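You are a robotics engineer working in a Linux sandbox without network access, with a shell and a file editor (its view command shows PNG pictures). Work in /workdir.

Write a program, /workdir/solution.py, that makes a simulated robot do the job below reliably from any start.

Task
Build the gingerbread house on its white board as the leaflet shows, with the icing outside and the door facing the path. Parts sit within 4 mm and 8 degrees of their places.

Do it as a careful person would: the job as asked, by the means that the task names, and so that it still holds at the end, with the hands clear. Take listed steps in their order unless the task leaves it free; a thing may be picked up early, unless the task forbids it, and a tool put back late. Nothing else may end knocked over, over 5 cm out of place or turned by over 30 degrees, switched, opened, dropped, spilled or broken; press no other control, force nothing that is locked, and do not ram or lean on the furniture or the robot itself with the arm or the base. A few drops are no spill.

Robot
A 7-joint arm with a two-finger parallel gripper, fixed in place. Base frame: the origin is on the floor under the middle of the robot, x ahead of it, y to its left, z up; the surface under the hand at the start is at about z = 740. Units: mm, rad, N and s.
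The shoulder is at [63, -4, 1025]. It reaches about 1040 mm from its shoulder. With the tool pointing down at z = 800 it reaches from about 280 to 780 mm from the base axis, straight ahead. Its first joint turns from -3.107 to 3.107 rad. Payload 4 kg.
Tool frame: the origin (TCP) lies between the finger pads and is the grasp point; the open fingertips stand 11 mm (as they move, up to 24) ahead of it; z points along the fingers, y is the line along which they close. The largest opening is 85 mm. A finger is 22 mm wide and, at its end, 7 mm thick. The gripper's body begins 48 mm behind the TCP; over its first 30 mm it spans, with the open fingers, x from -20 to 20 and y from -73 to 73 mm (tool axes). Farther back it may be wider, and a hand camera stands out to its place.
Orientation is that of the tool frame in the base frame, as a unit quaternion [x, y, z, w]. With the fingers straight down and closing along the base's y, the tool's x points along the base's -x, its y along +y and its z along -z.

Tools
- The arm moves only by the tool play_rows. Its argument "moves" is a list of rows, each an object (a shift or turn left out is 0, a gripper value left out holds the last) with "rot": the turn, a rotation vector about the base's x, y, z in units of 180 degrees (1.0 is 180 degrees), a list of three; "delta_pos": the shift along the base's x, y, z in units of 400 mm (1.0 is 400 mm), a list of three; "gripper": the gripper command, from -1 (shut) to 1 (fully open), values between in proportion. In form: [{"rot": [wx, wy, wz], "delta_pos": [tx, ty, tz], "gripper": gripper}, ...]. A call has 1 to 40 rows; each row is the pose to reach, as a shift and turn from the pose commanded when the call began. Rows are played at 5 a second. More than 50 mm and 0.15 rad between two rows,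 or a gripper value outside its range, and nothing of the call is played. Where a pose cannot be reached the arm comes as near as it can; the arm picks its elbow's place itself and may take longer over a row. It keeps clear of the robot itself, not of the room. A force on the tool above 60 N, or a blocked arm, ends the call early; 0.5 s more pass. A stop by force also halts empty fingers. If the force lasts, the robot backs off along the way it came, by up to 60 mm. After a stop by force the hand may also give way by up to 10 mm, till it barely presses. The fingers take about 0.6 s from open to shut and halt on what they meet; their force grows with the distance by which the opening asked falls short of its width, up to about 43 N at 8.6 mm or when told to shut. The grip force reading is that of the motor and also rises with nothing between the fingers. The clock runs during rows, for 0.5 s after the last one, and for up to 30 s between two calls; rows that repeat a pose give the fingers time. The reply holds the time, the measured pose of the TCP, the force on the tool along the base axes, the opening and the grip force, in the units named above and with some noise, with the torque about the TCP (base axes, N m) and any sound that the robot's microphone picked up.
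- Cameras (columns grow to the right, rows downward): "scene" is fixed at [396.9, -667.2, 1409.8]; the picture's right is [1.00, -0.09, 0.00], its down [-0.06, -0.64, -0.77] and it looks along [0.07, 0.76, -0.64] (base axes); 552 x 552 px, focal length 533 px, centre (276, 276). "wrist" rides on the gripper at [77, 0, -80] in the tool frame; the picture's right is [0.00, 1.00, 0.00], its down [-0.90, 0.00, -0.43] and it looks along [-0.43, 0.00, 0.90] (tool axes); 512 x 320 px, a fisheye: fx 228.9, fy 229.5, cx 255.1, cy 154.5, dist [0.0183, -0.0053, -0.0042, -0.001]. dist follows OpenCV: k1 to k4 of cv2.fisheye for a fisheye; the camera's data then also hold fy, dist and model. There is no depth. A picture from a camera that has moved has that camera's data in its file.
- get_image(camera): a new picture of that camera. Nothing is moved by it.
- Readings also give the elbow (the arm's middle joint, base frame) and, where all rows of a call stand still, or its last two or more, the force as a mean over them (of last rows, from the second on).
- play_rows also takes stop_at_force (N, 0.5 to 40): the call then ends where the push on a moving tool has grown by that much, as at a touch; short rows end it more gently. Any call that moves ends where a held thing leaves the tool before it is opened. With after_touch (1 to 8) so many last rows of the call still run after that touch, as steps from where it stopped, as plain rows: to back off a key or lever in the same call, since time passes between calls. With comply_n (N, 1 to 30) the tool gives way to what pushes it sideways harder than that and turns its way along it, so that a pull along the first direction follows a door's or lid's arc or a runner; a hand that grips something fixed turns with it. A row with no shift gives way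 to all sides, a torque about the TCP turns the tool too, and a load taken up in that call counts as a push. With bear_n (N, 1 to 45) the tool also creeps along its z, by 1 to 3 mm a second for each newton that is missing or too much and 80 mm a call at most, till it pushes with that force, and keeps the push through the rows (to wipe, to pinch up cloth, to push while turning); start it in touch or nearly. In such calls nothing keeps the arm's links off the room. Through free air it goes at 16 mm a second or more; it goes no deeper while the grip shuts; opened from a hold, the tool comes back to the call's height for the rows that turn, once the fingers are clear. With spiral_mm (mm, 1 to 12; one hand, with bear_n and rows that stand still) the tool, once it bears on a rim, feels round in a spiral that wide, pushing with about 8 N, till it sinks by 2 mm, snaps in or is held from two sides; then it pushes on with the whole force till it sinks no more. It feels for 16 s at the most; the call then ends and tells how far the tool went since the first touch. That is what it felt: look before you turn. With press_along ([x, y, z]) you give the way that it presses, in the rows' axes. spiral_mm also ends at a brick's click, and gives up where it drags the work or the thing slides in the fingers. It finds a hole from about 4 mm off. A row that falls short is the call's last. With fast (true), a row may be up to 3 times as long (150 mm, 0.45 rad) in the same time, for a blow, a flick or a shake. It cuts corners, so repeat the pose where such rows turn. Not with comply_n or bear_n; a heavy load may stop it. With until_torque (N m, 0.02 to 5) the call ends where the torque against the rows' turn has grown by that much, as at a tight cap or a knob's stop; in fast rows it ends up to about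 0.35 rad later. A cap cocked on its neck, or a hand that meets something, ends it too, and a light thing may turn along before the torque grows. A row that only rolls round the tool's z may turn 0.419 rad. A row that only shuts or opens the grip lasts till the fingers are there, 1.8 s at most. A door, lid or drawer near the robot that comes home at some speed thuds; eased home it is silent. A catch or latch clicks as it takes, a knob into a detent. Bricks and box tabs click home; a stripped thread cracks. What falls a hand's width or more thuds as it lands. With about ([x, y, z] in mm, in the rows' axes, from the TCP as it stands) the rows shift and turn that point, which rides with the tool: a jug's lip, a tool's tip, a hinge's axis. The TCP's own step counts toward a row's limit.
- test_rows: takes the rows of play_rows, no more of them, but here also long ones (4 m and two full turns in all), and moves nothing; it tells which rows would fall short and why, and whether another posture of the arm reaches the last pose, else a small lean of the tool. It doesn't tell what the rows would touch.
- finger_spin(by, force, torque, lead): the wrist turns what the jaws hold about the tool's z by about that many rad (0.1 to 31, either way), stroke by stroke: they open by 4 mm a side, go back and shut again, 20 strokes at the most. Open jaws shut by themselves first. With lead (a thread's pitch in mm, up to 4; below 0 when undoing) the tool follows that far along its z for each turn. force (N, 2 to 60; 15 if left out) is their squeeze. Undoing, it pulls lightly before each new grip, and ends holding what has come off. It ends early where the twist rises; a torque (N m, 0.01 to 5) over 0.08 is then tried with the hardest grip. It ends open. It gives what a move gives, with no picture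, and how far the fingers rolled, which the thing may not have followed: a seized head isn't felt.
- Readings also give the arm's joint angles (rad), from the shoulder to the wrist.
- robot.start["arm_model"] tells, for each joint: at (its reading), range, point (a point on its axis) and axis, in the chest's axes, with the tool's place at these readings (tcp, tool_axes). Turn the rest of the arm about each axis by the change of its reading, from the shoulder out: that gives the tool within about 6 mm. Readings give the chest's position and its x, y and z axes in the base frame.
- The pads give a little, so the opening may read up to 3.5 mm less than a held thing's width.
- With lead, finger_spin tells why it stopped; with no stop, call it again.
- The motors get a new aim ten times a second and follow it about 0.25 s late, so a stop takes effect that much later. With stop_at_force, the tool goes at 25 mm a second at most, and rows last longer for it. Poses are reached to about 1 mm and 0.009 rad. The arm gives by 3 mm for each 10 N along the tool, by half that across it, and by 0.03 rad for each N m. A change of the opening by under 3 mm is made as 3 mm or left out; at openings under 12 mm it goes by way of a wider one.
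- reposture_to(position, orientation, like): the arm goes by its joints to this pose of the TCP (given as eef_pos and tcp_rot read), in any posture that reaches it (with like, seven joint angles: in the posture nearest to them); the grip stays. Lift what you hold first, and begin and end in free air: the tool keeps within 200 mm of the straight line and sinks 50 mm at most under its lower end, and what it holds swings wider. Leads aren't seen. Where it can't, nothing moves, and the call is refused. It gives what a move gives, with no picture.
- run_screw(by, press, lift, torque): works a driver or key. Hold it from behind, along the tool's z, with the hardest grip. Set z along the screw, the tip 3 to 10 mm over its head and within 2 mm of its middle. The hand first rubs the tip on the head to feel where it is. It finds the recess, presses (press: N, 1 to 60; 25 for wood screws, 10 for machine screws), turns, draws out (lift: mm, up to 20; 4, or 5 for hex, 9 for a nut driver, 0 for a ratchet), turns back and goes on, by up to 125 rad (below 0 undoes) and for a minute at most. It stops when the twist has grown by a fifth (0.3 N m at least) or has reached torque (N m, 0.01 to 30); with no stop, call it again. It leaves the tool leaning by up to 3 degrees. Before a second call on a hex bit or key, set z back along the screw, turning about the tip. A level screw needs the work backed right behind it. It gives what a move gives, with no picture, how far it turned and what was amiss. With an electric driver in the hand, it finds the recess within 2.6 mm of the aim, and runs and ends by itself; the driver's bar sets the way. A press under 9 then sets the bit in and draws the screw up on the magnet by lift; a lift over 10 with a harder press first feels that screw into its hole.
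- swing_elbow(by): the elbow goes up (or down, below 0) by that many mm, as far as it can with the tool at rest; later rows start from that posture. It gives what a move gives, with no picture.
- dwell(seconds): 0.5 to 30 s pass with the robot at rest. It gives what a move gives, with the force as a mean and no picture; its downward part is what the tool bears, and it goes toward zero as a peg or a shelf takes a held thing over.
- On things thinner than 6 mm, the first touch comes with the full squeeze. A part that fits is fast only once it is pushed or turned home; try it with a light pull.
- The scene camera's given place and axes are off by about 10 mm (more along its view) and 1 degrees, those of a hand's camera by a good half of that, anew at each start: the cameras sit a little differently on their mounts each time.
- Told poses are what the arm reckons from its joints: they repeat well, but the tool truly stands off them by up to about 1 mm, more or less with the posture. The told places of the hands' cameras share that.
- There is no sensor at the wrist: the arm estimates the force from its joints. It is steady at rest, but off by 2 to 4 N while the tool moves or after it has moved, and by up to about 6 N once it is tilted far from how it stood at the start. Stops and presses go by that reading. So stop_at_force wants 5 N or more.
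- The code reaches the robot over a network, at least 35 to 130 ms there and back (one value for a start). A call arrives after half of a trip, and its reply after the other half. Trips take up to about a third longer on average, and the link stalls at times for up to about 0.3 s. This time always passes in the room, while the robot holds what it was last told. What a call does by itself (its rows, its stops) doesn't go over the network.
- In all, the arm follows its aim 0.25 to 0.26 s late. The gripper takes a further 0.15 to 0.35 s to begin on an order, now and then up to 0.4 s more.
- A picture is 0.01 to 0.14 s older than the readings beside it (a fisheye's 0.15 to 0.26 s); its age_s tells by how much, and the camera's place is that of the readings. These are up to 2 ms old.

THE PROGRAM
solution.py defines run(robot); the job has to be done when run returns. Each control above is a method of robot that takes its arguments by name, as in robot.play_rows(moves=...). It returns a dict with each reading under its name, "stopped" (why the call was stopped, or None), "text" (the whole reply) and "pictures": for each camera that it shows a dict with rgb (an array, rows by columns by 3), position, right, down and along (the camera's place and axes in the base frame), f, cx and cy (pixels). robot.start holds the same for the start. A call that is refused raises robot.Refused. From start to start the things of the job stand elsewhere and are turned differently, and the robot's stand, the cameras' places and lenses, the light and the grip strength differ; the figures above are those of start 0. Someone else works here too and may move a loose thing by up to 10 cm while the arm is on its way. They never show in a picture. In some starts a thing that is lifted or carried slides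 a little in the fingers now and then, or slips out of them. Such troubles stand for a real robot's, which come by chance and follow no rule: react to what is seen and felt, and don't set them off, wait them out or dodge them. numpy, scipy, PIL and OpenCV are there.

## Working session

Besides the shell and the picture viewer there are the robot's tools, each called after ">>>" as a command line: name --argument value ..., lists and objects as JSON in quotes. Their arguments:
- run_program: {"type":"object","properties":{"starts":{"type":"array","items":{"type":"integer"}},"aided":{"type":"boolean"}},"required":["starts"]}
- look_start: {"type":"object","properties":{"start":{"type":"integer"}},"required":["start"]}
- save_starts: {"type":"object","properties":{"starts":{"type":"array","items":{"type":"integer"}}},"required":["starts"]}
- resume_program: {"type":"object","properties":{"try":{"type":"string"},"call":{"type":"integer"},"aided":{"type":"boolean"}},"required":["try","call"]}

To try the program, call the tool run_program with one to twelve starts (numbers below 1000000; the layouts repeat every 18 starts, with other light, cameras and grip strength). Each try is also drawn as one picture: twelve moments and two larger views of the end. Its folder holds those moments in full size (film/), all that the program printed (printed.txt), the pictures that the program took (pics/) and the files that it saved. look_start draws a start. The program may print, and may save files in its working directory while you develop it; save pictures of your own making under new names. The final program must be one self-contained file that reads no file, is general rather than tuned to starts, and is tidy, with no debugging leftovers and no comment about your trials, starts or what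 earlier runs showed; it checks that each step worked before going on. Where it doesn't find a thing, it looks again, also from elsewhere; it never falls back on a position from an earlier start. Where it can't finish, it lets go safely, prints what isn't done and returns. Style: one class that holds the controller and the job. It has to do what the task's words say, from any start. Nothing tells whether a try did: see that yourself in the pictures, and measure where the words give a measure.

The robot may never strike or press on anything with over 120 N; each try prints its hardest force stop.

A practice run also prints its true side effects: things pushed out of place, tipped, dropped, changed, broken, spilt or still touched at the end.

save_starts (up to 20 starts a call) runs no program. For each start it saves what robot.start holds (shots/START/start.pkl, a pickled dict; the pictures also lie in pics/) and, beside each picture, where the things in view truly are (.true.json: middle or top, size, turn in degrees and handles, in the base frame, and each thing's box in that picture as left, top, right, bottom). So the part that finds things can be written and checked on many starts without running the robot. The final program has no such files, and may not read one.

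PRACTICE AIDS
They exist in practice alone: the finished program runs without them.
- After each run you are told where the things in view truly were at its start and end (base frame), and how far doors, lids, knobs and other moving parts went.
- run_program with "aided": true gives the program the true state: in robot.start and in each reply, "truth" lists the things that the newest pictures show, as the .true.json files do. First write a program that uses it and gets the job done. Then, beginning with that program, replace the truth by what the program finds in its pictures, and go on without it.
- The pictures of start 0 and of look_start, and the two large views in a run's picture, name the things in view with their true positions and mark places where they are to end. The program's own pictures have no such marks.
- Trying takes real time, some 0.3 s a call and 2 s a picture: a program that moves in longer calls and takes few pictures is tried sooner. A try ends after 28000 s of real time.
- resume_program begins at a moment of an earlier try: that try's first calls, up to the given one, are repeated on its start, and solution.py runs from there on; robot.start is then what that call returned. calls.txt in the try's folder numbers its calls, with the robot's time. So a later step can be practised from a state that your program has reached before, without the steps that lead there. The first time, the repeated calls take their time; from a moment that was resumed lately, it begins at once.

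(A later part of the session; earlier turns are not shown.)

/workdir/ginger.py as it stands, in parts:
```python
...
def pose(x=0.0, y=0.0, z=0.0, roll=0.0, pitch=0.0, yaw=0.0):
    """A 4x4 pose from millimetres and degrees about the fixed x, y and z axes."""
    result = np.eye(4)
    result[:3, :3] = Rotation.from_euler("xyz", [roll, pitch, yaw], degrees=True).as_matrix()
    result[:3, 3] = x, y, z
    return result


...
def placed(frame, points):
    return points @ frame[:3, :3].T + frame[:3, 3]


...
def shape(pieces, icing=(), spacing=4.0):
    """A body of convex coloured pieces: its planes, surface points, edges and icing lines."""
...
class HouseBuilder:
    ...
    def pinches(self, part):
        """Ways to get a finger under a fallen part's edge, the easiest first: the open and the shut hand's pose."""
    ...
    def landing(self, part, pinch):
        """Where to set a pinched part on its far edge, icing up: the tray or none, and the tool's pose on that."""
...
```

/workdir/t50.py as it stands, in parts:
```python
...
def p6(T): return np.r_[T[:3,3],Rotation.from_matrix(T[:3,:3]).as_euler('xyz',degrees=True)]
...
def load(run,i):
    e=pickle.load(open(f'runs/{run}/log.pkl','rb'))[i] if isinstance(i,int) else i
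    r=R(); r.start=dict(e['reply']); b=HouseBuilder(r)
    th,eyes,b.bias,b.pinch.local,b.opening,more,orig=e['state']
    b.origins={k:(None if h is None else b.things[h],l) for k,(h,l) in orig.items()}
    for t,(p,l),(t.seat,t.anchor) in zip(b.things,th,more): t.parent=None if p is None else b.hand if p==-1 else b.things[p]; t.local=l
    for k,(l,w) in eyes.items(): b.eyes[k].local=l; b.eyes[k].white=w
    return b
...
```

>>> run_program --starts '[0,1,2,3,4,5,7,8]' --aided true

```text
start 0: the program ran to its end; ended at 536 s after 231 calls; force stops 0; side effects: none; picture: runs/034_start0/film.png
truly, at the start (base frame, mm): slotted house board middle [532.0, 155.0, 750.0], turned 55.0 degrees; gingerbread window gable middle [602.0, 445.0, 807.0], turned -86.0 degrees; gingerbread door gable middle [542.0, 442.0, 807.0], turned -86.0 degrees; gingerbread wall middle [482.0, 438.0, 783.0], turned -86.0 degrees; gingerbread roof middle [564.0, -139.0, 768.0], turned -77.0 degrees; gingerbread fir tree middle [360.0, 472.0, 784.0], turned -86.0 degrees; peppermint stick middle [634.0, -62.0, 781.0], turned -77.0 degrees; gingerbread wall middle [422.0, 434.0, 783.0], turned -86.0 degrees; gingerbread roof middle [426.0, -261.0, 768.0], turned -138.0 degrees; gingerbread fir tree middle [365.0, 388.0, 784.0], turned -86.0 degrees; peppermint stick middle [661.0, -179.0, 781.0], turned -77.0 degrees; gingerbread chimney middle [749.0, -99.0, 767.0], turned -90.0 degrees; wall rack middle [482.0, 438.0, 748.0], turned -86.0 degrees
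truly, at the end (base frame, mm): slotted house board middle [532.0, 155.0, 750.0], turned 55.0 degrees; gingerbread window gable middle [473.0, 196.0, 811.0], turned -125.0 degrees; gingerbread door gable middle [561.0, 135.0, 811.0], turned 56.0 degrees; gingerbread wall middle [547.0, 208.0, 787.0], turned 145.0 degrees; gingerbread roof middle [452.0, 69.0, 782.0], turned -32.0 degrees; gingerbread fir tree middle [360.0, 472.0, 784.0], turned -86.0 degrees; peppermint stick middle [634.0, -62.0, 781.0], turned -77.0 degrees; gingerbread wall middle [488.0, 122.0, 787.0], turned -34.0 degrees; gingerbread roof middle [431.0, 46.0, 752.0], turned -26.0 degrees; gingerbread fir tree middle [365.0, 388.0, 784.0], turned -86.0 degrees; peppermint stick middle [661.0, -179.0, 781.0], turned -77.0 degrees; gingerbread chimney middle [749.0, -99.0, 767.0], turned -90.0 degrees; leaflet middle [843.0, 197.0, 873.0], turned -80.0 degrees; wall rack middle [482.0, 438.0, 748.0], turned -86.0 degrees
Stopped: the arm can't take the roof to its place. Not done: tree, tree, roof, roof, chimney, stick, stick.

start 1: the program ran to its end; ended at 462 s after 213 calls; force stops 0; side effects: none; picture: runs/034_start1/film.png
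truly, at the start (base frame, mm): slotted house board middle [508.0, 170.0, 750.0], turned 103.0 degrees; gingerbread window gable middle [663.0, 454.0, 807.0], turned -84.0 degrees; gingerbread door gable middle [603.0, 448.0, 807.0], turned -84.0 degrees; gingerbread wall middle [544.0, 441.0, 783.0], turned -84.0 degrees; gingerbread roof middle [584.0, -200.0, 768.0], turned 86.0 degrees; gingerbread fir tree middle [420.0, 471.0, 784.0], turned -84.0 degrees; peppermint stick middle [669.0, -60.0, 781.0], turned -87.0 degrees; gingerbread wall middle [484.0, 435.0, 783.0], turned -84.0 degrees; gingerbread roof middle [439.0, -169.0, 768.0], turned -165.0 degrees; gingerbread fir tree middle [429.0, 387.0, 784.0], turned -84.0 degrees; peppermint stick middle [675.0, -180.0, 781.0], turned -87.0 degrees; gingerbread chimney middle [815.0, -86.0, 767.0], turned -42.0 degrees; roof rack middle [547.0, -127.0, 748.0], turned -87.0 degrees
truly, at the end (base frame, mm): slotted house board middle [508.0, 170.0, 750.0], turned 103.0 degrees; gingerbread window gable middle [438.0, 154.0, 811.0], turned -77.0 degrees; gingerbread door gable middle [542.0, 179.0, 811.0], turned 103.0 degrees; gingerbread wall middle [502.0, 116.0, 787.0], turned 12.0 degrees; gingerbread roof middle [523.0, 26.0, 752.0], turned 1.0 degrees; gingerbread fir tree middle [421.0, 471.0, 784.0], turned -84.0 degrees; peppermint stick middle [669.0, -60.0, 781.0], turned -87.0 degrees; gingerbread wall middle [478.0, 216.0, 787.0], turned -167.0 degrees; gingerbread roof middle [448.0, 301.0, 753.0], turned -174.0 degrees; gingerbread fir tree middle [429.0, 387.0, 784.0], turned -84.0 degrees; peppermint stick middle [675.0, -180.0, 781.0], turned -87.0 degrees; gingerbread chimney middle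 [815.0, -86.0, 767.0], turned -42.0 degrees; roof rack middle [547.0, -127.0, 748.0], turned -87.0 degrees; leaflet middle [891.0, 215.0, 873.0], turned -86.0 degrees; wall rack middle [544.0, 442.0, 748.0], turned -84.0 degrees
Stopped: the arm can't take the roof to its place. Not done: tree, tree, roof, roof, chimney, stick, stick.

start 2: the program ran to its end; ended at 1696 s after 835 calls; force stops 0; side effects: none; picture: runs/034_start2/film.png
truly, at the start (base frame, mm): slotted house board middle [604.0, 119.0, 750.0], turned -74.0 degrees; gingerbread window gable middle [613.0, 439.0, 807.0], turned -76.0 degrees; gingerbread door gable middle [555.0, 425.0, 807.0], turned -76.0 degrees; gingerbread wall middle [497.0, 410.0, 783.0], turned -76.0 degrees; gingerbread roof middle [552.0, -197.0, 768.0], turned 78.0 degrees; gingerbread fir tree middle [370.0, 422.0, 784.0], turned -76.0 degrees; peppermint stick middle [642.0, -143.0, 781.0], turned -88.0 degrees; gingerbread wall middle [439.0, 396.0, 783.0], turned -76.0 degrees; gingerbread roof middle [374.0, -163.0, 768.0], turned -103.0 degrees; gingerbread fir tree middle [391.0, 341.0, 784.0], turned -76.0 degrees; peppermint stick middle [646.0, -263.0, 781.0], turned -88.0 degrees; gingerbread chimney middle [706.0, -93.0, 767.0], turned -179.0 degrees; wall rack middle [497.0, 410.0, 748.0], turned -76.0 degrees
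truly, at the end (base frame, mm): slotted house board middle [604.0, 119.0, 750.0], turned -74.0 degrees; gingerbread window gable middle [673.0, 139.0, 811.0], turned 106.0 degrees; gingerbread door gable middle [570.0, 110.0, 811.0], turned -74.0 degrees; gingerbread wall middle [635.0, 74.0, 787.0], turned 16.0 degrees; gingerbread roof middle [792.0, 483.0, 752.0], turned -92.0 degrees; gingerbread fir tree middle [370.0, 422.0, 784.0], turned -76.0 degrees; peppermint stick middle [642.0, -143.0, 781.0], turned -88.0 degrees; gingerbread wall middle [608.0, 173.0, 787.0], turned -164.0 degrees; gingerbread roof middle [633.0, 84.0, 851.0], turned 16.0 degrees; gingerbread fir tree middle [391.0, 341.0, 784.0], turned -76.0 degrees; peppermint stick middle [646.0, -263.0, 781.0], turned -88.0 degrees; gingerbread chimney middle [706.0, -93.0, 767.0], turned -179.0 degrees; wall rack middle [497.0, 410.0, 748.0], turned -76.0 degrees; leaflet middle [859.0, 131.0, 873.0], turned -90.0 degrees
Stopped: the roof doesn't get to its place. Not done: tree, tree, roof, chimney, stick, stick.

start 3: the program ran to its end; ended at 570 s after 228 calls; force stops 0; side effects: none; picture: runs/034_start3/film.png
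truly, at the start (base frame, mm): slotted house board middle [647.0, 104.0, 750.0], turned 93.0 degrees; gingerbread window gable middle [719.0, 418.0, 807.0], turned -83.0 degrees; gingerbread door gable middle [659.0, 411.0, 807.0], turned -83.0 degrees; gingerbread wall middle [600.0, 403.0, 783.0], turned -83.0 degrees; gingerbread roof middle [627.0, -164.0, 768.0], turned -95.0 degrees; gingerbread fir tree middle [475.0, 430.0, 784.0], turned -83.0 degrees; peppermint stick middle [717.0, -111.0, 781.0], turned -95.0 degrees; gingerbread wall middle [540.0, 395.0, 783.0], turned -83.0 degrees; gingerbread roof middle [476.0, -152.0, 768.0], turned 150.0 degrees; gingerbread fir tree middle [486.0, 346.0, 784.0], turned -83.0 degrees; peppermint stick middle [707.0, -231.0, 781.0], turned -95.0 degrees; gingerbread chimney middle [784.0, -106.0, 767.0], turned -81.0 degrees; roof rack middle [587.0, -161.0, 748.0], turned -95.0 degrees
truly, at the end (base frame, mm): slotted house board middle [647.0, 104.0, 750.0], turned 93.0 degrees; gingerbread window gable middle [576.0, 100.0, 811.0], turned -87.0 degrees; gingerbread door gable middle [682.0, 106.0, 811.0], turned 93.0 degrees; gingerbread wall middle [632.0, 51.0, 787.0], turned 3.0 degrees; gingerbread roof middle [627.0, -36.0, 769.0], turned -5.0 degrees; gingerbread fir tree middle [475.0, 430.0, 784.0], turned -83.0 degrees; peppermint stick middle [717.0, -111.0, 781.0], turned -95.0 degrees; gingerbread wall middle [627.0, 154.0, 787.0], turned -177.0 degrees; gingerbread roof middle [627.0, 244.0, 753.0], turned 166.0 degrees; gingerbread fir tree middle [486.0, 346.0, 784.0], turned -83.0 degrees; peppermint stick middle [707.0, -231.0, 781.0], turned -95.0 degrees; gingerbread chimney middle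 [784.0, -106.0, 767.0], turned -81.0 degrees; wall rack middle [600.0, 403.0, 748.0], turned -83.0 degrees
Stopped: the roof has fallen and is nowhere to be seen. Not done: tree, tree, roof, roof, chimney, stick, stick.

start 4: the program ran to its end; ended at 1373 s after 389 calls; force stops 0; side effects: none; picture: runs/034_start4/film.png
truly, at the start (base frame, mm): slotted house board middle [548.0, 51.0, 750.0], turned -100.0 degrees; gingerbread window gable middle [689.0, 382.0, 807.0], turned -82.0 degrees; gingerbread door gable middle [629.0, 373.0, 807.0], turned -82.0 degrees; gingerbread wall middle [570.0, 365.0, 783.0], turned -82.0 degrees; gingerbread roof middle [598.0, -236.0, 768.0], turned -91.0 degrees; gingerbread fir tree middle [445.0, 390.0, 784.0], turned -82.0 degrees; peppermint stick middle [684.0, -177.0, 781.0], turned -91.0 degrees; gingerbread wall middle [511.0, 356.0, 783.0], turned -82.0 degrees; gingerbread roof middle [441.0, -321.0, 768.0], turned -1.0 degrees; gingerbread fir tree middle [457.0, 306.0, 784.0], turned -82.0 degrees; peppermint stick middle [682.0, -297.0, 781.0], turned -91.0 degrees; gingerbread chimney middle [766.0, -111.0, 767.0], turned -83.0 degrees; wall rack middle [570.0, 365.0, 748.0], turned -82.0 degrees
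truly, at the end (base frame, mm): slotted house board middle [548.0, 51.0, 750.0], turned -100.0 degrees; gingerbread window gable middle [619.0, 38.0, 811.0], turned 80.0 degrees; gingerbread door gable middle [514.0, 57.0, 811.0], turned -101.0 degrees; gingerbread wall middle [575.0, 94.0, 787.0], turned 170.0 degrees; gingerbread roof middle [587.0, 173.0, 773.0], turned 171.0 degrees; gingerbread fir tree middle [445.0, 390.0, 784.0], turned -82.0 degrees; peppermint stick middle [684.0, -177.0, 781.0], turned -91.0 degrees; gingerbread wall middle [557.0, -3.0, 787.0], turned -10.0 degrees; gingerbread roof middle [559.0, 6.0, 851.0], turned -10.0 degrees; gingerbread fir tree middle [457.0, 306.0, 784.0], turned -82.0 degrees; peppermint stick middle [682.0, -297.0, 781.0], turned -91.0 degrees; gingerbread chimney middle [766.0, -111.0, 767.0], turned -83.0 degrees; leaflet middle [877.0, 154.0, 873.0], turned -95.0 degrees; roof rack middle [558.0, -235.0, 748.0], turned -91.0 degrees; wall rack middle [570.0, 365.0, 748.0], turned -82.0 degrees
Stopped: the roof doesn't get to its place. Not done: tree, tree, roof, chimney, stick, stick.

start 5: the program ran to its end; ended at 624 s after 255 calls; force stops 0; side effects: none; picture: runs/034_start5/film.png
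truly, at the start (base frame, mm): slotted house board middle [640.0, 149.0, 750.0], turned 33.0 degrees; gingerbread window gable middle [729.0, 480.0, 807.0], turned -76.0 degrees; gingerbread door gable middle [671.0, 466.0, 807.0], turned -76.0 degrees; gingerbread wall middle [612.0, 451.0, 783.0], turned -76.0 degrees; gingerbread roof middle [645.0, -132.0, 768.0], turned -88.0 degrees; gingerbread fir tree middle [486.0, 463.0, 784.0], turned -76.0 degrees; peppermint stick middle [728.0, -69.0, 781.0], turned -88.0 degrees; gingerbread wall middle [554.0, 437.0, 783.0], turned -76.0 degrees; gingerbread roof middle [494.0, -180.0, 768.0], turned -63.0 degrees; gingerbread fir tree middle [506.0, 381.0, 784.0], turned -76.0 degrees; peppermint stick middle [732.0, -189.0, 781.0], turned -88.0 degrees; gingerbread chimney middle [805.0, -61.0, 767.0], turned 159.0 degrees; roof rack middle [605.0, -133.0, 748.0], turned -88.0 degrees
truly, at the end (base frame, mm): slotted house board middle [640.0, 149.0, 750.0], turned 33.0 degrees; gingerbread window gable middle [601.0, 209.0, 811.0], turned -147.0 degrees; gingerbread door gable middle [660.0, 119.0, 811.0], turned 33.0 degrees; gingerbread roof middle [504.0, 89.0, 753.0], turned -59.0 degrees; gingerbread fir tree middle [464.0, 483.0, 784.0], turned -94.0 degrees; gingerbread wall middle [673.0, 192.0, 787.0], turned 123.0 degrees; gingerbread roof middle [452.0, 59.0, 752.0], turned -40.0 degrees; gingerbread fir tree middle [458.0, 399.0, 784.0], turned -94.0 degrees; peppermint stick middle [732.0, -189.0, 781.0], turned -88.0 degrees; gingerbread chimney middle [805.0, -61.0, 767.0], turned 159.0 degrees; wall rack middle [580.0, 432.0, 748.0], turned -94.0 degrees
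Stopped: the roof has fallen and is nowhere to be seen. Not done: tree, tree, roof, roof, chimney, stick, stick.

start 7: the program ran to its end; ended at 537 s after 223 calls; force stops 0; side effects: none; picture: runs/034_start7/film.png
truly, at the start (base frame, mm): slotted house board middle [537.0, 122.0, 750.0], turned -7.0 degrees; gingerbread window gable middle [662.0, 362.0, 807.0], turned -89.0 degrees; gingerbread door gable middle [602.0, 360.0, 807.0], turned -89.0 degrees; gingerbread wall middle [542.0, 359.0, 783.0], turned -89.0 degrees; gingerbread roof middle [585.0, -116.0, 768.0], turned -93.0 degrees; gingerbread fir tree middle [421.0, 398.0, 784.0], turned -89.0 degrees; peppermint stick middle [673.0, -62.0, 781.0], turned -93.0 degrees; gingerbread wall middle [482.0, 358.0, 783.0], turned -89.0 degrees; gingerbread roof middle [460.0, -109.0, 768.0], turned -93.0 degrees; gingerbread fir tree middle [423.0, 314.0, 784.0], turned -89.0 degrees; peppermint stick middle [666.0, -182.0, 781.0], turned -93.0 degrees; gingerbread chimney middle [725.0, -120.0, 767.0], turned 119.0 degrees; roof rack middle [545.0, -114.0, 748.0], turned -93.0 degrees
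truly, at the end (base frame, mm): slotted house board middle [537.0, 122.0, 750.0], turned -7.0 degrees; gingerbread window gable middle [547.0, 193.0, 811.0], turned 172.0 degrees; gingerbread door gable middle [533.0, 87.0, 811.0], turned -7.0 degrees; gingerbread wall middle [591.0, 134.0, 787.0], turned 83.0 degrees; gingerbread roof middle [440.0, 157.0, 794.0], turned -99.0 degrees; gingerbread fir tree middle [421.0, 398.0, 784.0], turned -89.0 degrees; peppermint stick middle [673.0, -62.0, 781.0], turned -93.0 degrees; gingerbread wall middle [488.0, 147.0, 787.0], turned -98.0 degrees; gingerbread roof middle [412.0, 157.0, 773.0], turned -99.0 degrees; gingerbread fir tree middle [423.0, 314.0, 784.0], turned -89.0 degrees; peppermint stick middle [666.0, -182.0, 781.0], turned -93.0 degrees; gingerbread chimney middle [725.0, -120.0, 767.0], turned 119.0 degrees; wall rack middle [542.0, 359.0, 748.0], turned -89.0 degrees; leaflet middle [909.0, 235.0, 873.0], turned -94.0 degrees
Stopped: the roof has fallen and is nowhere to be seen. Not done: tree, tree, roof, roof, chimney, stick, stick.

start 8: the program ran to its end; ended at 555 s after 225 calls; force stops 0; side effects: none; picture: runs/034_start8/film.png
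truly, at the start (base frame, mm): slotted house board middle [617.0, 65.0, 750.0], turned 82.0 degrees; gingerbread window gable middle [727.0, 317.0, 807.0], turned -101.0 degrees; gingerbread door gable middle [668.0, 328.0, 807.0], turned -101.0 degrees; gingerbread wall middle [609.0, 340.0, 783.0], turned -101.0 degrees; gingerbread roof middle [679.0, -262.0, 768.0], turned -82.0 degrees; gingerbread fir tree middle [499.0, 404.0, 784.0], turned -101.0 degrees; peppermint stick middle [755.0, -191.0, 781.0], turned -82.0 degrees; gingerbread wall middle [550.0, 351.0, 783.0], turned -101.0 degrees; gingerbread roof middle [535.0, -261.0, 768.0], turned -28.0 degrees; gingerbread fir tree middle [484.0, 321.0, 784.0], turned -101.0 degrees; peppermint stick middle [771.0, -310.0, 781.0], turned -82.0 degrees; gingerbread chimney middle [775.0, -76.0, 767.0], turned 118.0 degrees; roof rack middle [639.0, -268.0, 748.0], turned -82.0 degrees
truly, at the end (base frame, mm): slotted house board middle [617.0, 65.0, 750.0], turned 82.0 degrees; gingerbread window gable middle [546.0, 76.0, 811.0], turned -98.0 degrees; gingerbread door gable middle [652.0, 60.0, 811.0], turned 82.0 degrees; gingerbread wall middle [591.0, 17.0, 787.0], turned -9.0 degrees; gingerbread roof middle [584.0, -25.0, 790.0], turned -10.0 degrees; gingerbread fir tree middle [499.0, 404.0, 784.0], turned -101.0 degrees; peppermint stick middle [755.0, -191.0, 781.0], turned -82.0 degrees; gingerbread wall middle [606.0, 118.0, 787.0], turned 172.0 degrees; gingerbread roof middle [577.0, -59.0, 773.0], turned -10.0 degrees; gingerbread fir tree middle [484.0, 321.0, 784.0], turned -101.0 degrees; peppermint stick middle [771.0, -310.0, 781.0], turned -82.0 degrees; gingerbread chimney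 middle [775.0, -76.0, 767.0], turned 118.0 degrees; wall rack middle [609.0, 340.0, 748.0], turned -101.0 degrees
Stopped: the roof has fallen and is nowhere to be seen. Not done: door gable, tree, tree, roof, roof, chimney, stick, stick.
```

```bash
cd /workdir; for s in 0 1 3 5 7 8; do echo "== $s"; grep "SABOTAGE\|tumbled\|lay_flat\|pinched\|lifted\|carry roof\|Stopped\|Trace\|Error" runs/034_start$s/dev.txt | cut -c1-230; done; for s in 2 4; do echo "== $s"; grep "SABOTAGE\|tumbled\|lay_flat\|pinched\|lifted\|carry roof\|Stopped\|Trace\|Error" runs/034_start$s/dev.txt | cut -c1-230 | head -24; done
```

```text
== 0
   carry roof 8.87 [  0.   0.  33. 180.   0.  90.] [497.71 138.06 843.56  39.94  -0.02 -34.75]
   SABOTAGE over roof 33.92
   tumbled roof [ 429.44   44.18  764.49 -160.06   -2.14  -24.36] [1.83 1.83 1.86 1.86 1.86 1.86]
   carry roof 7.56 [  0.   0.  33. 180.   0.  90.] [497.6  136.55 844.34  40.05   0.07 -34.76]
   SABOTAGE over roof 30.51
   tumbled roof None []
   tumbled roof [ 456.     74.62  801.63 -145.66    0.99  -34.52] [1.68 1.71]
Stopped: the arm can't take the roof to its place.
== 1
   carry roof 1.57 [ -0.  -0.  33. 180.   0. -90.] [497.13 132.12 842.01  39.94  -0.09  12.97]
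   SABOTAGE over roof 22.47
   tumbled roof None []
   tumbled roof [ 523.6    23.11  761.49 -167.17    2.5     0.67] [1.66 1.67 1.67]
   carry roof 2.35 [ -0.  -0.  33. 180.   0. -90.] [ 482.84  197.65  842.02   39.97    0.04 -166.9 ]
   SABOTAGE over roof 24.61
   tumbled roof [447.5  302.94 762.24 161.    -2.24   5.79] [1.59 1.59 1.62 1.65 1.65 1.65]
Stopped: the arm can't take the roof to its place.
== 3
   carry roof 0.74 [ -0.  -0.  33. 180.   0. -90.] [ 628.16  135.53  842.36   40.13    0.08 -177.23]
   SABOTAGE over roof 25.88
   tumbled roof [ 627.78  247.1   763.84 -163.88    3.98  165.99] [1.63 1.63 1.65 1.65 1.65]
   carry roof 2.96 [  0.   0.  33. 180.   0.  90.] [631.2   68.33 842.81  40.07  -0.21   2.44]
   SABOTAGE over roof 19.09
   tumbled roof None []
   tumbled roof None []
   tumbled roof None []
   tumbled roof None []
Stopped: the roof has fallen and is nowhere to be seen.
== 5
   carry roof 12.32 [  0.   0.  33. 180.   0.  90.] [602.03 145.16 843.61  40.02  -0.09 -56.86]
   SABOTAGE over roof 39.02
   tumbled roof [ 504.51   87.48  764.7  -159.5    -0.95  -59.9 ] [1.77 1.87 1.87 1.87 1.87 1.87]
   carry roof 11.03 [  0.   0.  33. 180.   0.  90.] [602.88 144.67 842.92  40.08   0.16 -56.87]
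   SABOTAGE over roof 31.87
   tumbled roof None []
   tumbled roof None []
   tumbled roof None []
   tumbled roof None []
Stopped: the roof has fallen and is nowhere to be seen.
== 7
   carry roof 17.58 [  1.48  -2.57  34.55 180.    10.   120.  ] [506.34 144.92 841.71  39.99  -0.07 -97.49]
   SABOTAGE over roof 21.76
   tumbled roof [ 404.04  158.2   778.65 -125.08   -0.01  -99.52] [1.74 1.74 1.74 1.74 1.75 1.76]
   carry roof 17.05 [  1.48  -2.57  34.55 180.    10.   120.  ] [506.74 145.27 841.42  39.99  -0.15 -98.07]
   SABOTAGE over roof 39.04
   tumbled roof None []
   tumbled roof None []
   tumbled roof None []
   tumbled roof None []
Stopped: the roof has fallen and is nowhere to be seen.
== 8
   carry roof 0.95 [ -0.  -0.  33. 180.   0. -90.] [594.15  34.07 842.39  40.06  -0.16  -8.38]
   SABOTAGE over roof 18.56
   tumbled roof [ 575.99  -66.6   779.62 -126.6    -0.2    -9.7 ] [1.61 1.61 1.62 1.64 1.64 1.66]
   carry roof 2.53 [  0.   0.  33. 180.   0.  90.] [594.63  33.26 841.6   40.    -0.02  -8.34]
   SABOTAGE over roof 44.79
   tumbled roof None []
   tumbled roof None []
   tumbled roof None []
   tumbled roof None []
Stopped: the roof has fallen and is nowhere to be seen.
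== 2
   carry roof 1.19 [ -0.  -0.  33. 180.   0. -90.] [ 613.6   156.24  843.63   40.     -0.12 -164.59]
   SABOTAGE over roof 23.20
   tumbled roof [ 587.04  258.    779.28 -125.74    0.34 -164.85] [1.51]
   carry roof 4.09 [  0.   0.  33. 180.   0.  90.] [631.8   91.41 842.96  39.92   0.14  15.63]
   SABOTAGE over roof 37.09
   tumbled roof [641.51  64.42 802.94  74.53  -0.02  16.33] [1.73 1.73 1.73]
   carry roof 17.30 [  0.     0.59  35.31 180.    20.    90.  ] [631.9   90.79 843.48  39.9   -0.19  15.54]
   lay_flat roof 10.00 [ 587.04  258.    779.28 -125.74    0.34 -164.85] [ 615.57  239.94  827.49 -154.26   -0.34   15.15] [748.57 503.1  797.18 123.     0.    90.  ]
   pinched 6.80 [-1.5  1.8  2.3]
   lifted 6.80 [ 0.2  0.8 -1.8]
   tumbled roof [787.31 478.68 740.7   -0.93  -0.33 -91.84] [1.75 1.75 1.75 1.75]
   carry roof 43.30 [  2.    -3.46  35.28 180.   -30.   120.  ] [ 613.1   156.04  843.85   39.92    0.02 -164.41]
   carry roof 42.65 [  2.    -3.46  35.28 180.   -30.   120.  ] [ 613.45  156.51  843.47   40.02   -0.04 -164.4 ]
   carry roof 42.73 [  2.    -3.46  35.28 180.   -30.   120.  ] [ 613.6   156.61  843.39   40.01   -0.06 -164.41]
   carry roof 42.79 [  2.    -3.46  35.28 180.   -30.   120.  ] [ 613.58  156.81  843.36   40.01   -0.05 -164.45]
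   carry roof 42.88 [  2.    -3.46  35.28 180.   -30.   120.  ] [ 613.44  156.4   843.22   40.02   -0.05 -164.47]
   carry roof 43.10 [  2.    -3.46  35.28 180.   -30.   120.  ] [ 613.47  156.45  843.23   40.01   -0.07 -164.47]
   carry roof 43.38 [  2.    -3.46  35.28 180.   -30.   120.  ] [ 613.55  156.53  843.31   40.02   -0.06 -164.47]
   carry roof 43.99 [  2.    -3.46  35.28 180.   -30.   120.  ] [ 613.42  156.42  843.28   40.02   -0.07 -164.43]
   carry roof 44.31 [  2.    -3.46  35.28 180.   -30.   120.  ] [ 613.4   156.72  843.23   40.02   -0.04 -164.53]
   carry roof 44.41 [  2.    -3.46  35.28 180.   -30.   120.  ] [ 613.59  156.55  843.38   40.02   -0.05 -164.47]
   carry roof 44.65 [  2.    -3.46  35.28 180.   -30.   120.  ] [ 613.43  156.49  843.35   40.01   -0.06 -164.44]
Stopped: the roof doesn't get to its place.
== 4
   carry roof 0.04 [ -0.  -0.  33. 180.   0. -90.] [561.5   14.38 843.02  40.04   0.15 -10.63]
   SABOTAGE over roof 39.84
   tumbled roof [559.17 -19.59 798.44  63.93  -0.01 -10.69] [1.6 1.6]
   carry roof 4.16 [  0.   0.  33. 180.   0.  90.] [573.84  81.09 842.25  40.11  -0.08 169.26]
   carry roof 4.17 [  0.   0.  33. 180.   0.  90.] [561.27  14.78 842.38  39.89   0.08 -10.74]
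   carry roof 4.22 [  0.   0.  33. 180.   0.  90.] [573.78  80.8  842.27  39.84  -0.15 169.61]
   SABOTAGE over roof 23.27
   tumbled roof [ 589.68  182.35  779.2  -126.07   -0.33  170.62] [1.6  1.63 1.63 1.67 1.67 1.71]
   lay_flat roof 9.14 [ 589.68  182.35  779.2  -126.07   -0.33  170.62] [506.7  182.07 808.82 -90.57 -53.93 -98.92] [ 760.32 -180.74  849.96  135.      0.     60.  ]
   tumbled roof [ 589.19  181.9   778.45 -125.19    0.12  170.63] [1.59 1.59 1.68 1.69 1.7  1.72]
   lay_flat roof 8.92 [ 589.19  181.9   778.45 -125.19    0.12  170.63] [506.05 182.08 807.63 -89.8  -54.81 -99.53] [722.09 511.48 807.41 115.     0.    90.  ]
   tumbled roof [ 589.65  182.13  778.68 -125.82    0.06  170.66] [1.65 1.66 1.67 1.72 1.72 1.73]
   lay_flat roof 8.96 [ 589.65  182.13  778.68 -125.82    0.06  170.66] [506.49 181.94 807.79 -89.9  -54.18 -99.42] [722.09 511.48 807.41 115.     0.    90.  ]
   tumbled roof [589.37 181.91 778.84 125.12   0.07  -9.39] [1.65 1.68 1.7  1.71 1.71 1.72]
   lay_flat roof 9.00 [589.37 181.91 778.84 125.12   0.07  -9.39] [506.33 182.15 808.31 -90.13 -54.88 -99.29] [722.09 511.88 807.41 115.     0.    90.  ]
   tumbled roof [589.55 181.88 778.67 125.02  -0.04  -9.49] [1.64 1.65 1.67 1.74 1.76 1.76]
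   lay_flat roof 8.81 [589.55 181.88 778.67 125.02  -0.04  -9.49] [506.47 182.31 808.   -89.93 -54.98 -99.54] [722.09 511.88 807.41 115.     0.    90.  ]
   tumbled roof [ 589.43  182.07  778.15 -125.3     0.16  170.62] [1.63 1.69 1.69 1.69 1.7  1.7 ]
   lay_flat roof 8.81 [ 589.43  182.07  778.15 -125.3     0.16  170.62] [506.27 182.22 807.25 -89.73 -54.7  -99.6 ] [722.09 511.48 807.41 115.     0.    90.  ]
   tumbled roof [589.12 182.41 780.2  127.32  -0.14  -9.13] [1.67 1.68 1.68 1.69 1.69 1.7 ]
   lay_flat roof 9.37 [589.12 182.41 780.2  127.32  -0.14  -9.13] [505.8  181.18 808.83 -89.77 -52.68 -99.31] [722.09 511.88 807.41 115.     0.    90.  ]
   tumbled roof [589.27 181.66 778.75 125.3   -0.08  -9.4 ] [1.67 1.68 1.7  1.73 1.73 1.74]
   lay_flat roof 8.96 [589.27 181.66 778.75 125.3   -0.08  -9.4 ] [506.14 181.83 807.96 -89.86 -54.7  -99.52] [722.09 511.88 807.41 115.     0.    90.  ]
   tumbled roof [ 589.44  181.85  778.24 -124.84    0.15  170.63] [1.6  1.61 1.65 1.66 1.68 1.71]
```

```bash
cd /workdir && grep -n -A22 "lay_flat" runs/034_start4/dev.txt | grep -v "guess\|iced" | head -50 | cut -c1-220; echo; grep -n -A40 "carry roof 43.30" runs/034_start2/dev.txt | grep -v "guess\|iced" | cut -c1-220 | head -40
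```

```text
406:   lay_flat roof 9.14 [ 589.68  182.35  779.2  -126.07   -0.33  170.62] [506.7  182.07 808.82 -90.57 -53.93 -98.92] [ 760.32 -180.74  849.96  135.      0.     60.  ]
407-#117 c250 t=507 approach wrist real=1120 q=[1.6 1.3 0.5 2.4 1.8 1.1 2. ]
408-   side 0.83 [ 2.91  4.26  7.96  0.72 -0.51  0.4 ]
409-   track roof 0.91 0.24 [-1.41  4.22 -0.26  0.12 -0.51 -0.19]
410-#119 c254 t=521 rummage wrist real=1131 q=[ 1.   0.8  0.6  0.9 -0.2  1.5  1.4]
411-     TRUTH roof [587.0, 173.0, 773.0] 171.0 126 mine-true [ -27.6 -166.6   78.6]
412-#120 c257 t=534 rummage wrist real=1140 q=[ 0.3  0.9  1.1  1.1 -0.9  1.7 -0.8]
413-     TRUTH roof [587.0, 173.0, 773.0] 171.0 126 mine-true [ -27.6 -166.6   78.6]
414-   choose wall [0.18 0.85 0.2  0.11 0.07] True [ 2.25  0.6  -7.27 -2.44  0.47 -0.02]
415-   track board 0.83 0.64 [-0.05  0.16 -1.13 -0.03  0.06  0.22]
416-   track rack 1.00 0.97 [-0.7  -1.2  -0.68  0.01  0.01  1.14]
417-   track tray 0.35 0.02 [ 1.11  1.47 -0.26  0.02 -0.02 -0.29]
418-   side 0.83 [ 3.49  6.01  8.12  0.78 -0.54  0.26]
--
446:   lay_flat roof 8.92 [ 589.19  181.9   778.45 -125.19    0.12  170.63] [506.05 182.08 807.63 -89.8  -54.81 -99.53] [722.09 511.48 807.41 115.     0.    90.  ]
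447-#122 c262 t=587 approach wrist real=1390 q=[1.5 1.  0.4 2.5 1.8 1.3 2.2]
448-   side 0.83 [ 3.08  6.44  8.03  0.81 -0.52  0.26]
449-   track roof 0.91 0.18 [-1.4   4.35 -0.3  -0.04 -0.12 -0.79]
450-#124 c266 t=601 rummage wrist real=1401 q=[ 0.9  0.8  0.4  0.9 -0.   1.5  1.3]
451-     TRUTH roof [587.0, 173.0, 773.0] 171.0 126 mine-true [ -27.2 -166.6   77.4]
452-#125 c269 t=614 rummage wrist real=1409 q=[ 0.3  0.8  0.9  1.1 -0.8  1.7 -0.8]
453-     TRUTH roof [587.0, 173.0, 773.0] 171.0 126 mine-true [ -27.2 -166.6   77.4]
454-   choose wall [0.19 0.85 0.2  0.1  0.16] True [ 2.19  0.59 -7.29 -2.39  0.29 -0.01]
455-   track board 0.82 0.66 [ 0.09  0.18  0.01 -0.01  0.01  0.03]
456-   track rack 0.97 0.99 [ 0.32  0.44  0.13  0.   -0.01  0.15]
457-   track tray 0.42 0.02 [ 1.21  1.71 -0.26  0.02 -0.02 -0.31]
458-   side 0.83 [ 3.1   7.18  8.74  0.85 -0.51  0.27]
--
486:   lay_flat roof 8.96 [ 589.65  182.13  778.68 -125.82    0.06  170.66] [506.49 181.94 807.79 -89.9  -54.18 -99.42] [722.09 511.48 807.41 115.     0.    90.  ]
487-#127 c274 t=667 approach wrist real=1594 q=[1.3 1.  0.2 2.5 1.8 1.5 2.2]
488-   side 0.82 [ 2.88  7.56  8.81  0.88 -0.5   0.28]
489-   track roof 0.91 0.18 [-0.84  3.87 -0.17  0.04 -0.32 -1.45]
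490-#129 c278 t=681 rummage wrist real=1605 q=[0.8 0.8 0.2 0.9 0.1 1.5 1.2]
491-     TRUTH roof [587.0, 173.0, 773.0] 171.0 126 mine-true [ -27.  -166.7   77.4]
492-#130 c281 t=694 rummage wrist real=1614 q=[ 0.2  0.8  0.7  1.1 -0.7  1.6 -0.9]
493-     TRUTH roof [587.0, 173.0, 773.0] 171.0 126 mine-true [ -27.  -166.7   77.4]
494-   choose wall [0.19 0.85 0.19 0.11 0.11] True [ 2.32  0.6  -7.24 -2.44  0.31 -0.02]
495-   track board 0.82 0.65 [-0.15  0.02  0.21 -0.02 -0.   -0.01]
496-   track rack 1.00 0.97 [-0.46  0.16 -0.13  0.    0.01 -0.19]
497-   track tray 0.35 0.02 [ 0.58  1.53 -0.26  0.02 -0.02 -0.11]
498-   side 0.83 [ 3.18  7.13  8.66  0.86 -0.52  0.28]
--
526:   lay_flat roof 9.00 [589.37 181.91 778.84 125.12   0.07  -9.39] [506.33 182.15 808.31 -90.13 -54.88 -99.29] [722.09 511.88 807.41 115.     0.    90.  ]
527-#132 c286 t=747 approach wrist real=1709 q=[ 1.2  1.  -0.   2.5  1.8  1.6  2.2]
528-   side 0.83 [ 3.2   6.84  8.52  0.85 -0.52  0.29]
529-   track roof 0.90 0.28 [ 1.59 -3.57 -0.4   0.2   0.29 -0.65]
530-#134 c290 t=761 rummage wrist real=1719 q=[ 0.7  0.8 -0.   0.9  0.3  1.5  1.1]
531-     TRUTH roof [587.0, 173.0, 773.0] 171.0 126 mine-true [ -26.9 -166.6   77.6]
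532-#135 c293 t=774 rummage wrist real=1727 q=[ 0.1  0.8  0.5  1.1 -0.6  1.5 -1. ]
533-     TRUTH roof [587.0, 173.0, 773.0] 171.0 126 mine-true [ -26.9 -166.6   77.6]

443:   carry roof 43.30 [  2.    -3.46  35.28 180.   -30.   120.  ] [ 613.1   156.04  843.85   39.92    0.02 -164.41]
444-#127 c277 t=609 approach wrist real=1408 q=[ 0.7  1.2  0.8  0.3 -0.8  1.1  0. ]
445-   side 0.86 [ 3.6  -5.42 17.39  0.01 -0.02 -0.8 ]
446-   track roof 0.89 0.87 [-1.34 -0.44 -0.36  0.15  0.07  0.16]
447-#129 c280 t=612 approach wrist real=1412 q=[ 0.7  1.3  0.8  0.4 -0.8  1.   0.1]
448-   side 0.85 [ 4.8  -4.77 17.29  0.04 -0.09 -0.84]
449-   track roof 0.88 0.87 [-0.14 -0.37  0.12  0.26  0.03  0.1 ]
450-#131 c284 t=616 reach wrist real=1416 q=[ 0.8  1.4  0.8  0.5 -0.8  0.9  0.1]
451-   side 0.85 [ 5.35 -4.49 17.51  0.06 -0.12 -0.84]
452-   track roof 0.89 0.86 [ 0.35 -0.01  0.29  0.32  0.1  -0.04]
453-   gripped roof 18.00 16.40 [ 1.11 -0.08 -1.65 -0.05 -0.27  0.01]
454-#133 c288 t=620 grip wrist real=1421 q=[ 0.8  1.4  0.8  0.5 -0.8  0.9  0.1]
455-     TRUTH roof [785.0, 480.0, 759.0] -92.0 0 mine-true [ 1.4 -0.2 -0.6]
456-#134 c290 t=622 take wrist real=1423 q=[ 0.7  1.3  0.8  0.5 -0.8  1.   0.1]
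457-     TRUTH roof [786.0, 480.0, 787.0] -92.0 0 mine-true [0.6 0.2 0.8]
458-   side 0.84 [ 4.91 -4.31 17.49  0.06 -0.09 -0.87]
459-   choose roof [0.78] False [ 0.07  0.04 -0.21 -0.61  0.1   0.05]
460-#136 c293 t=629 approach wrist real=1433 q=[ 1.4  1.4  1.6  1.3 -0.3  1.2 -1. ]
461-     TRUTH roof [604.0, 186.0, 942.0] -164.0 40 mine-true [ 0.6  0.9 -0.1]
462-   track board 0.00 0.09 [ 0.   -0.   -0.48 -0.02 -0.08  0.  ]
463-   side 0.86 [ 4.06 -6.21 18.05 -0.04 -0.04 -0.76]
464-   choose roof [0.8] False [-0.06 -0.04  0.21 -0.58  0.04  0.04]
465-#138 c296 t=636 find wrist real=1444 q=[ 0.2  0.8  1.2  1.1 -1.   1.8 -0.8]
466-     TRUTH roof [605.0, -54.0, 992.0] 158.0 45 mine-true [0.4 0.5 0.5]
467-   search board 0.15 0.37 [ 888.37 -157.78  760.35   -0.01    0.     15.87]
468-   track board 0.99 0.60 [ 0.48  0.18 -0.92 -0.02 -0.08 -0.22]
469-#139 c298 t=646 approach wrist real=1465 q=[ 1.4  1.3  1.6  1.3 -0.3  1.2 -0.9]
470-     TRUTH roof [605.0, 185.0, 1001.0] -164.0 39 mine-true [ 0.4  0.3 -0.4]
471-   track board 0.94 0.25 [ 0.17 -0.28  0.09  0.    0.01 -1.07]
472-   side 0.85 [ 4.2  -6.48 18.18 -0.08 -0.04 -0.72]
473-   choose roof [0.78] False [-0.08 -0.03 -0.29 -0.61  0.09  0.01]
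474-#141 c301 t=652 find wrist real=1475 q=[ 0.5  0.9  1.1  0.9 -0.8  1.7 -0.5]
475-     TRUTH roof [655.0, 68.0, 967.0] -162.0 29 mine-true [0.8 0.5 0.4]
476-   search board 0.20 0.39 [639.95 390.34 759.57   0.    -0.01 176.12]
477-   track board 0.98 0.56 [-0.7   0.06  0.58 -0.05 -0.01  0.22]
478-#142 c303 t=661 approach wrist real=1495 q=[ 1.4  1.3  1.6  1.2 -0.2  1.3 -0.9]
479-     TRUTH roof [604.0, 188.0, 1030.0] -164.0 40 mine-true [1.  0.1 0.1]
480-   track board 0.95 0.21 [ 0.74  0.26 -0.21  0.05  0.02 -0.48]
481-   side 0.80 [ 3.92 -6.24 17.75 -0.05 -0.03 -0.78]
482-   choose roof [0.56 0.56 0.56 0.52 0.17 0.19] False [-0.3  -0.08 -0.6  -1.   -0.78  0.02]
```

```bash
cd /workdir && cat show.py | head -30; python show.py 34:4:117 34:2:136 34:2:139 34:4:119
```

```text
from dbg import *
# show.py run:start:idx ...   (first arg 'no' = without overlay)
a=sys.argv[1:]; over=True
if a[0]=='no': over=False; a=a[1:]
m=blank(0); ims=[]; cache={}
s=2 if len(a)<=4 else 1.25
for x in a:
    r,st,i=map(int,x.split(':'))
    if (r,st) not in cache: cache={(r,st):load(r,st)}
    p=restore(m,cache[r,st][i]); ims.append(draw(m,p,None if over else [],s=s)); cv2.putText(ims[-1],x,(5,25),0,.8,(0,255,255),2)
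sheet(ims,2 if len(a)<=4 else 3)
```

View /workdir/v/a.png

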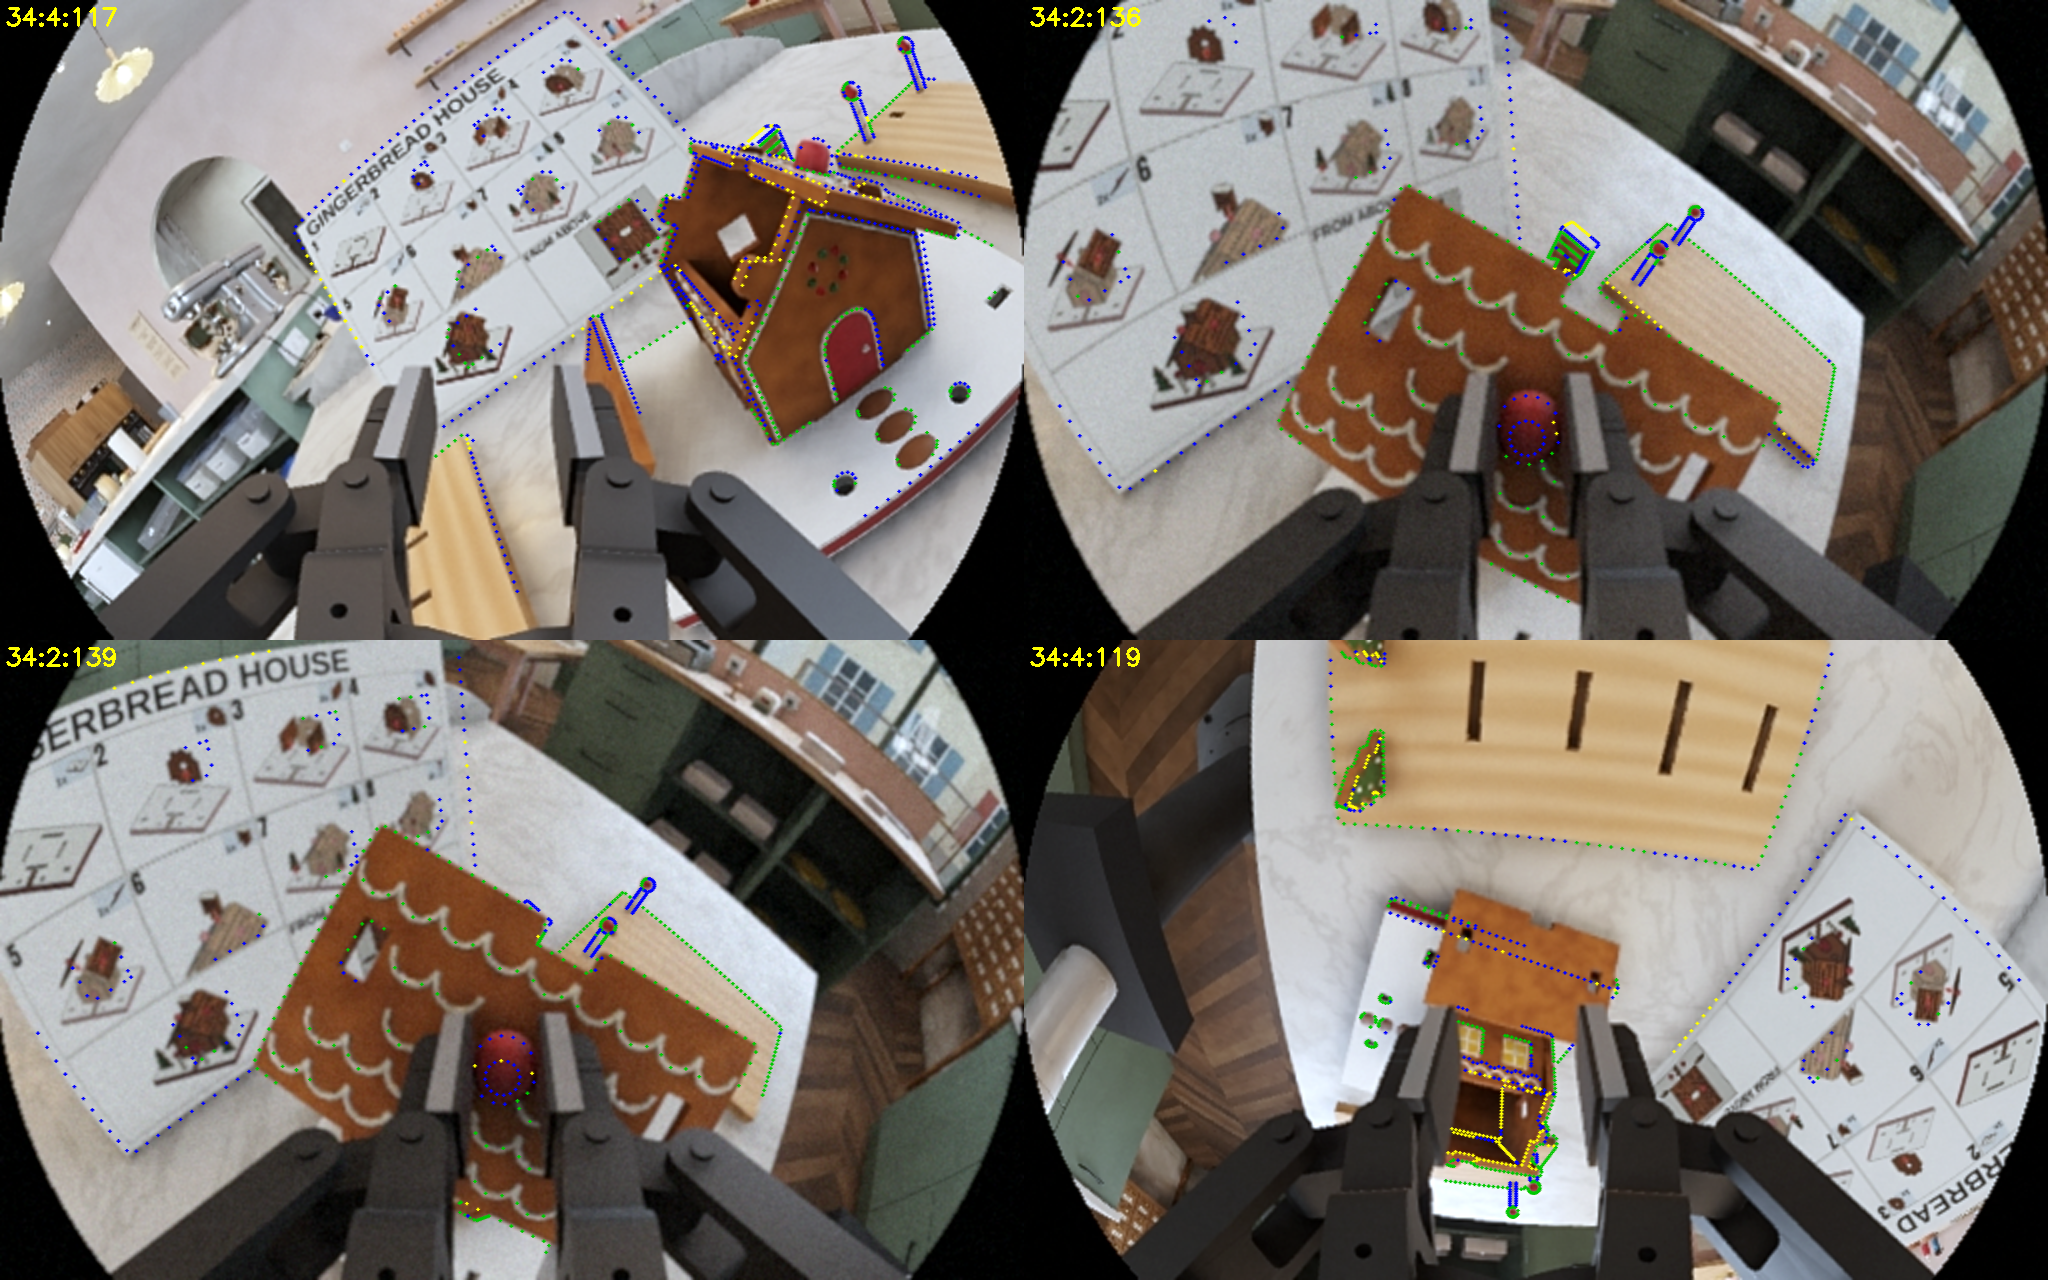

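```bash
cd /workdir && cat > t52.py <<'EOF'
from t50 import *
import re
for st in (0,1,2,3,4,5,7,8):
    L=pickle.load(open(f'runs/034_start{st}/log.pkl','rb'))
    txt=open(f'runs/034_start{st}/dev.txt').read().split('\n')
    idx=0; seen=0
    for k,l in enumerate(txt):
        if l.startswith('#'): idx=int(l[1:].split()[0])
        m=re.match(r'\s+tumbled roof \[(.*?)\]',l)
        if m and seen<2:
            seen+=1
            b=load(f'034_start{st}',L[idx]); P=pose(*map(float,m[1].split()))
            part=[r for r in b.roofs if r.local is None][0]; part.local=P; part.tumbled=True; part.parent=None
            if P[2,2]>0: continue
            ps=b.pinches(part); l=next((p for p in ps if b.landing(part,p) is not None),None)
            tr=min((t for t in L[idx]['truth'] if 'roof' in t['name'] and 'rack' not in t['name']),key=lambda t:np.linalg.norm(t['centre']-P[:3,3]),default=None)
            print(st,idx,p6(P),'on board',p6(np.linalg.inv(b.board.local)@P),len(ps),l and round(l.price),'true',tr and (placed(P,part.shape.centre)-tr['centre'],tr['tilt']),'tilt',round(np.degrees(np.arccos(P[2,2]))),flush=True)
    del L
EOF
python t52.py; for s in 0 1 3; do echo == $s; grep -B14 "tumbled roof None" runs/034_start$s/dev.txt | grep "guess" | sort -k3,3nr | head -5 | cut -c1-140; done
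```

```text
0 79 [ 429.4   44.2  764.5 -160.1   -2.1  -24.4] on board [-150.6   20.8    5.3 -160.    -2.   -79.5] 2 67 true (array([-0.4,  0.9,  0.3]), 160) tilt 160
0 104 [ 456.    74.6  801.6 -145.7    1.   -34.5] on board [-108.6   16.6   40.1 -145.7    0.9  -89.9] 64 1 true (array([ 7.8, 11.4,  9.8]), 148) tilt 146
1 79 [ 523.6   23.1  761.5 -167.2    2.5    0.7] on board [-145.6   17.3    2.5 -167.2    2.6 -102.4] 0 None true (array([ 0.1, -0. , -2.2]), 170) tilt 167
1 97 [447.5 302.9 762.2 161.   -2.2   5.8] on board [143.6  28.7   3.4 161.   -2.3 -97.3] 0 None true (array([ 0.3, -1.7, -2.2]), 160) tilt 161
2 79 [ 587.   258.   779.3 -125.7    0.3 -164.8] on board [-139.2   19.6   19.8 -125.9    0.3  -90.5] 38 10 true (array([ 1.7, -0.5, -0.6]), 126) tilt 126
3 76 [ 627.8  247.1  763.8 -163.9    4.   166. ] on board [ 144.8   13.4    3.6 -164.     3.9   73.4] 0 None true (array([ 0.7, -0.5, -0.6]), 163) tilt 163
4 115 [ 589.7  182.3  779.2 -126.1   -0.3  170.6] on board [-137.1   15.6   20.  -125.9   -0.2  -89. ] 61 9 true (array([ 1. , -0.3, -0.7]), 126) tilt 126
5 85 [ 504.5   87.5  764.7 -159.5   -0.9  -59.9] on board [-147.2   24.     5.2 -159.6   -0.8  -93.1] 0 None true (array([ 1.4, -0.5,  0.5]), 160) tilt 159
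7 76 [ 404.   158.2  778.6 -125.1   -0.   -99.5] on board [-136.9   17.3   20.  -125.1   -0.1  -91.9] 149 10 true (array([-0.2, -0.4, -1.1]), 126) tilt 125
8 77 [ 576.   -66.6  779.6 -126.6   -0.2   -9.7] on board [-135.9   20.9   19.7 -126.7   -0.1  -91.1] 51 10 true (array([ 0.7,  0. , -0.4]), 126) tilt 127
== 0
   guess roof 0.64 0.89 3.16 [450.61  63.13 803.15 156.06   6.3  150.08]
   guess roof 0.63 0.89 3.16 [450.58  63.23 803.17 156.06   6.36 150.05]
   guess roof 0.63 0.89 3.17 [450.6   63.22 803.18 156.06   6.35 150.07]
   guess roof 0.60 0.88 3.37 [ 450.53   63.35  803.4  -155.83   -6.64  -29.63]
   guess roof 0.54 0.71 8.29 [ 469.56   34.94  820.42  159.67   24.98 -121.62]
== 1
   guess roof 0.69 0.87 0.35 [521.7   22.69 768.56 177.18  -3.31 179.21]
   guess roof 0.54 0.83 -2.92 [ 523.14    4.91  761.77  168.9    -3.12 -178.22]
   guess roof 0.44 0.81 -49.28 [485.74  -6.16 751.41 153.29 -33.95  84.65]
   guess roof 0.42 0.61 0.81 [ 467.07   86.46  843.01  158.93   30.07 -125.55]
   guess roof 0.37 0.56 -3.43 [508.78 152.03 832.07 -38.03 -61.72 153.35]
== 3
   guess roof 0.72 0.77 -3.03 [ 626.75  -45.74  778.63 -134.04   -0.97   -5.27]
   guess roof 0.71 0.74 -2.70 [626.76 -45.1  778.54 133.45   0.35 175.02]
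   guess roof 0.70 0.75 -3.07 [ 626.7   -45.55  778.4  -133.91   -0.45   -5.03]
   guess roof 0.69 0.75 -2.75 [ 626.72  -45.38  778.18 -133.52   -0.37   -4.97]
   guess roof 0.59 0.75 -2.17 [626.77 -44.79 778.16 132.92   0.25 175.09]
```

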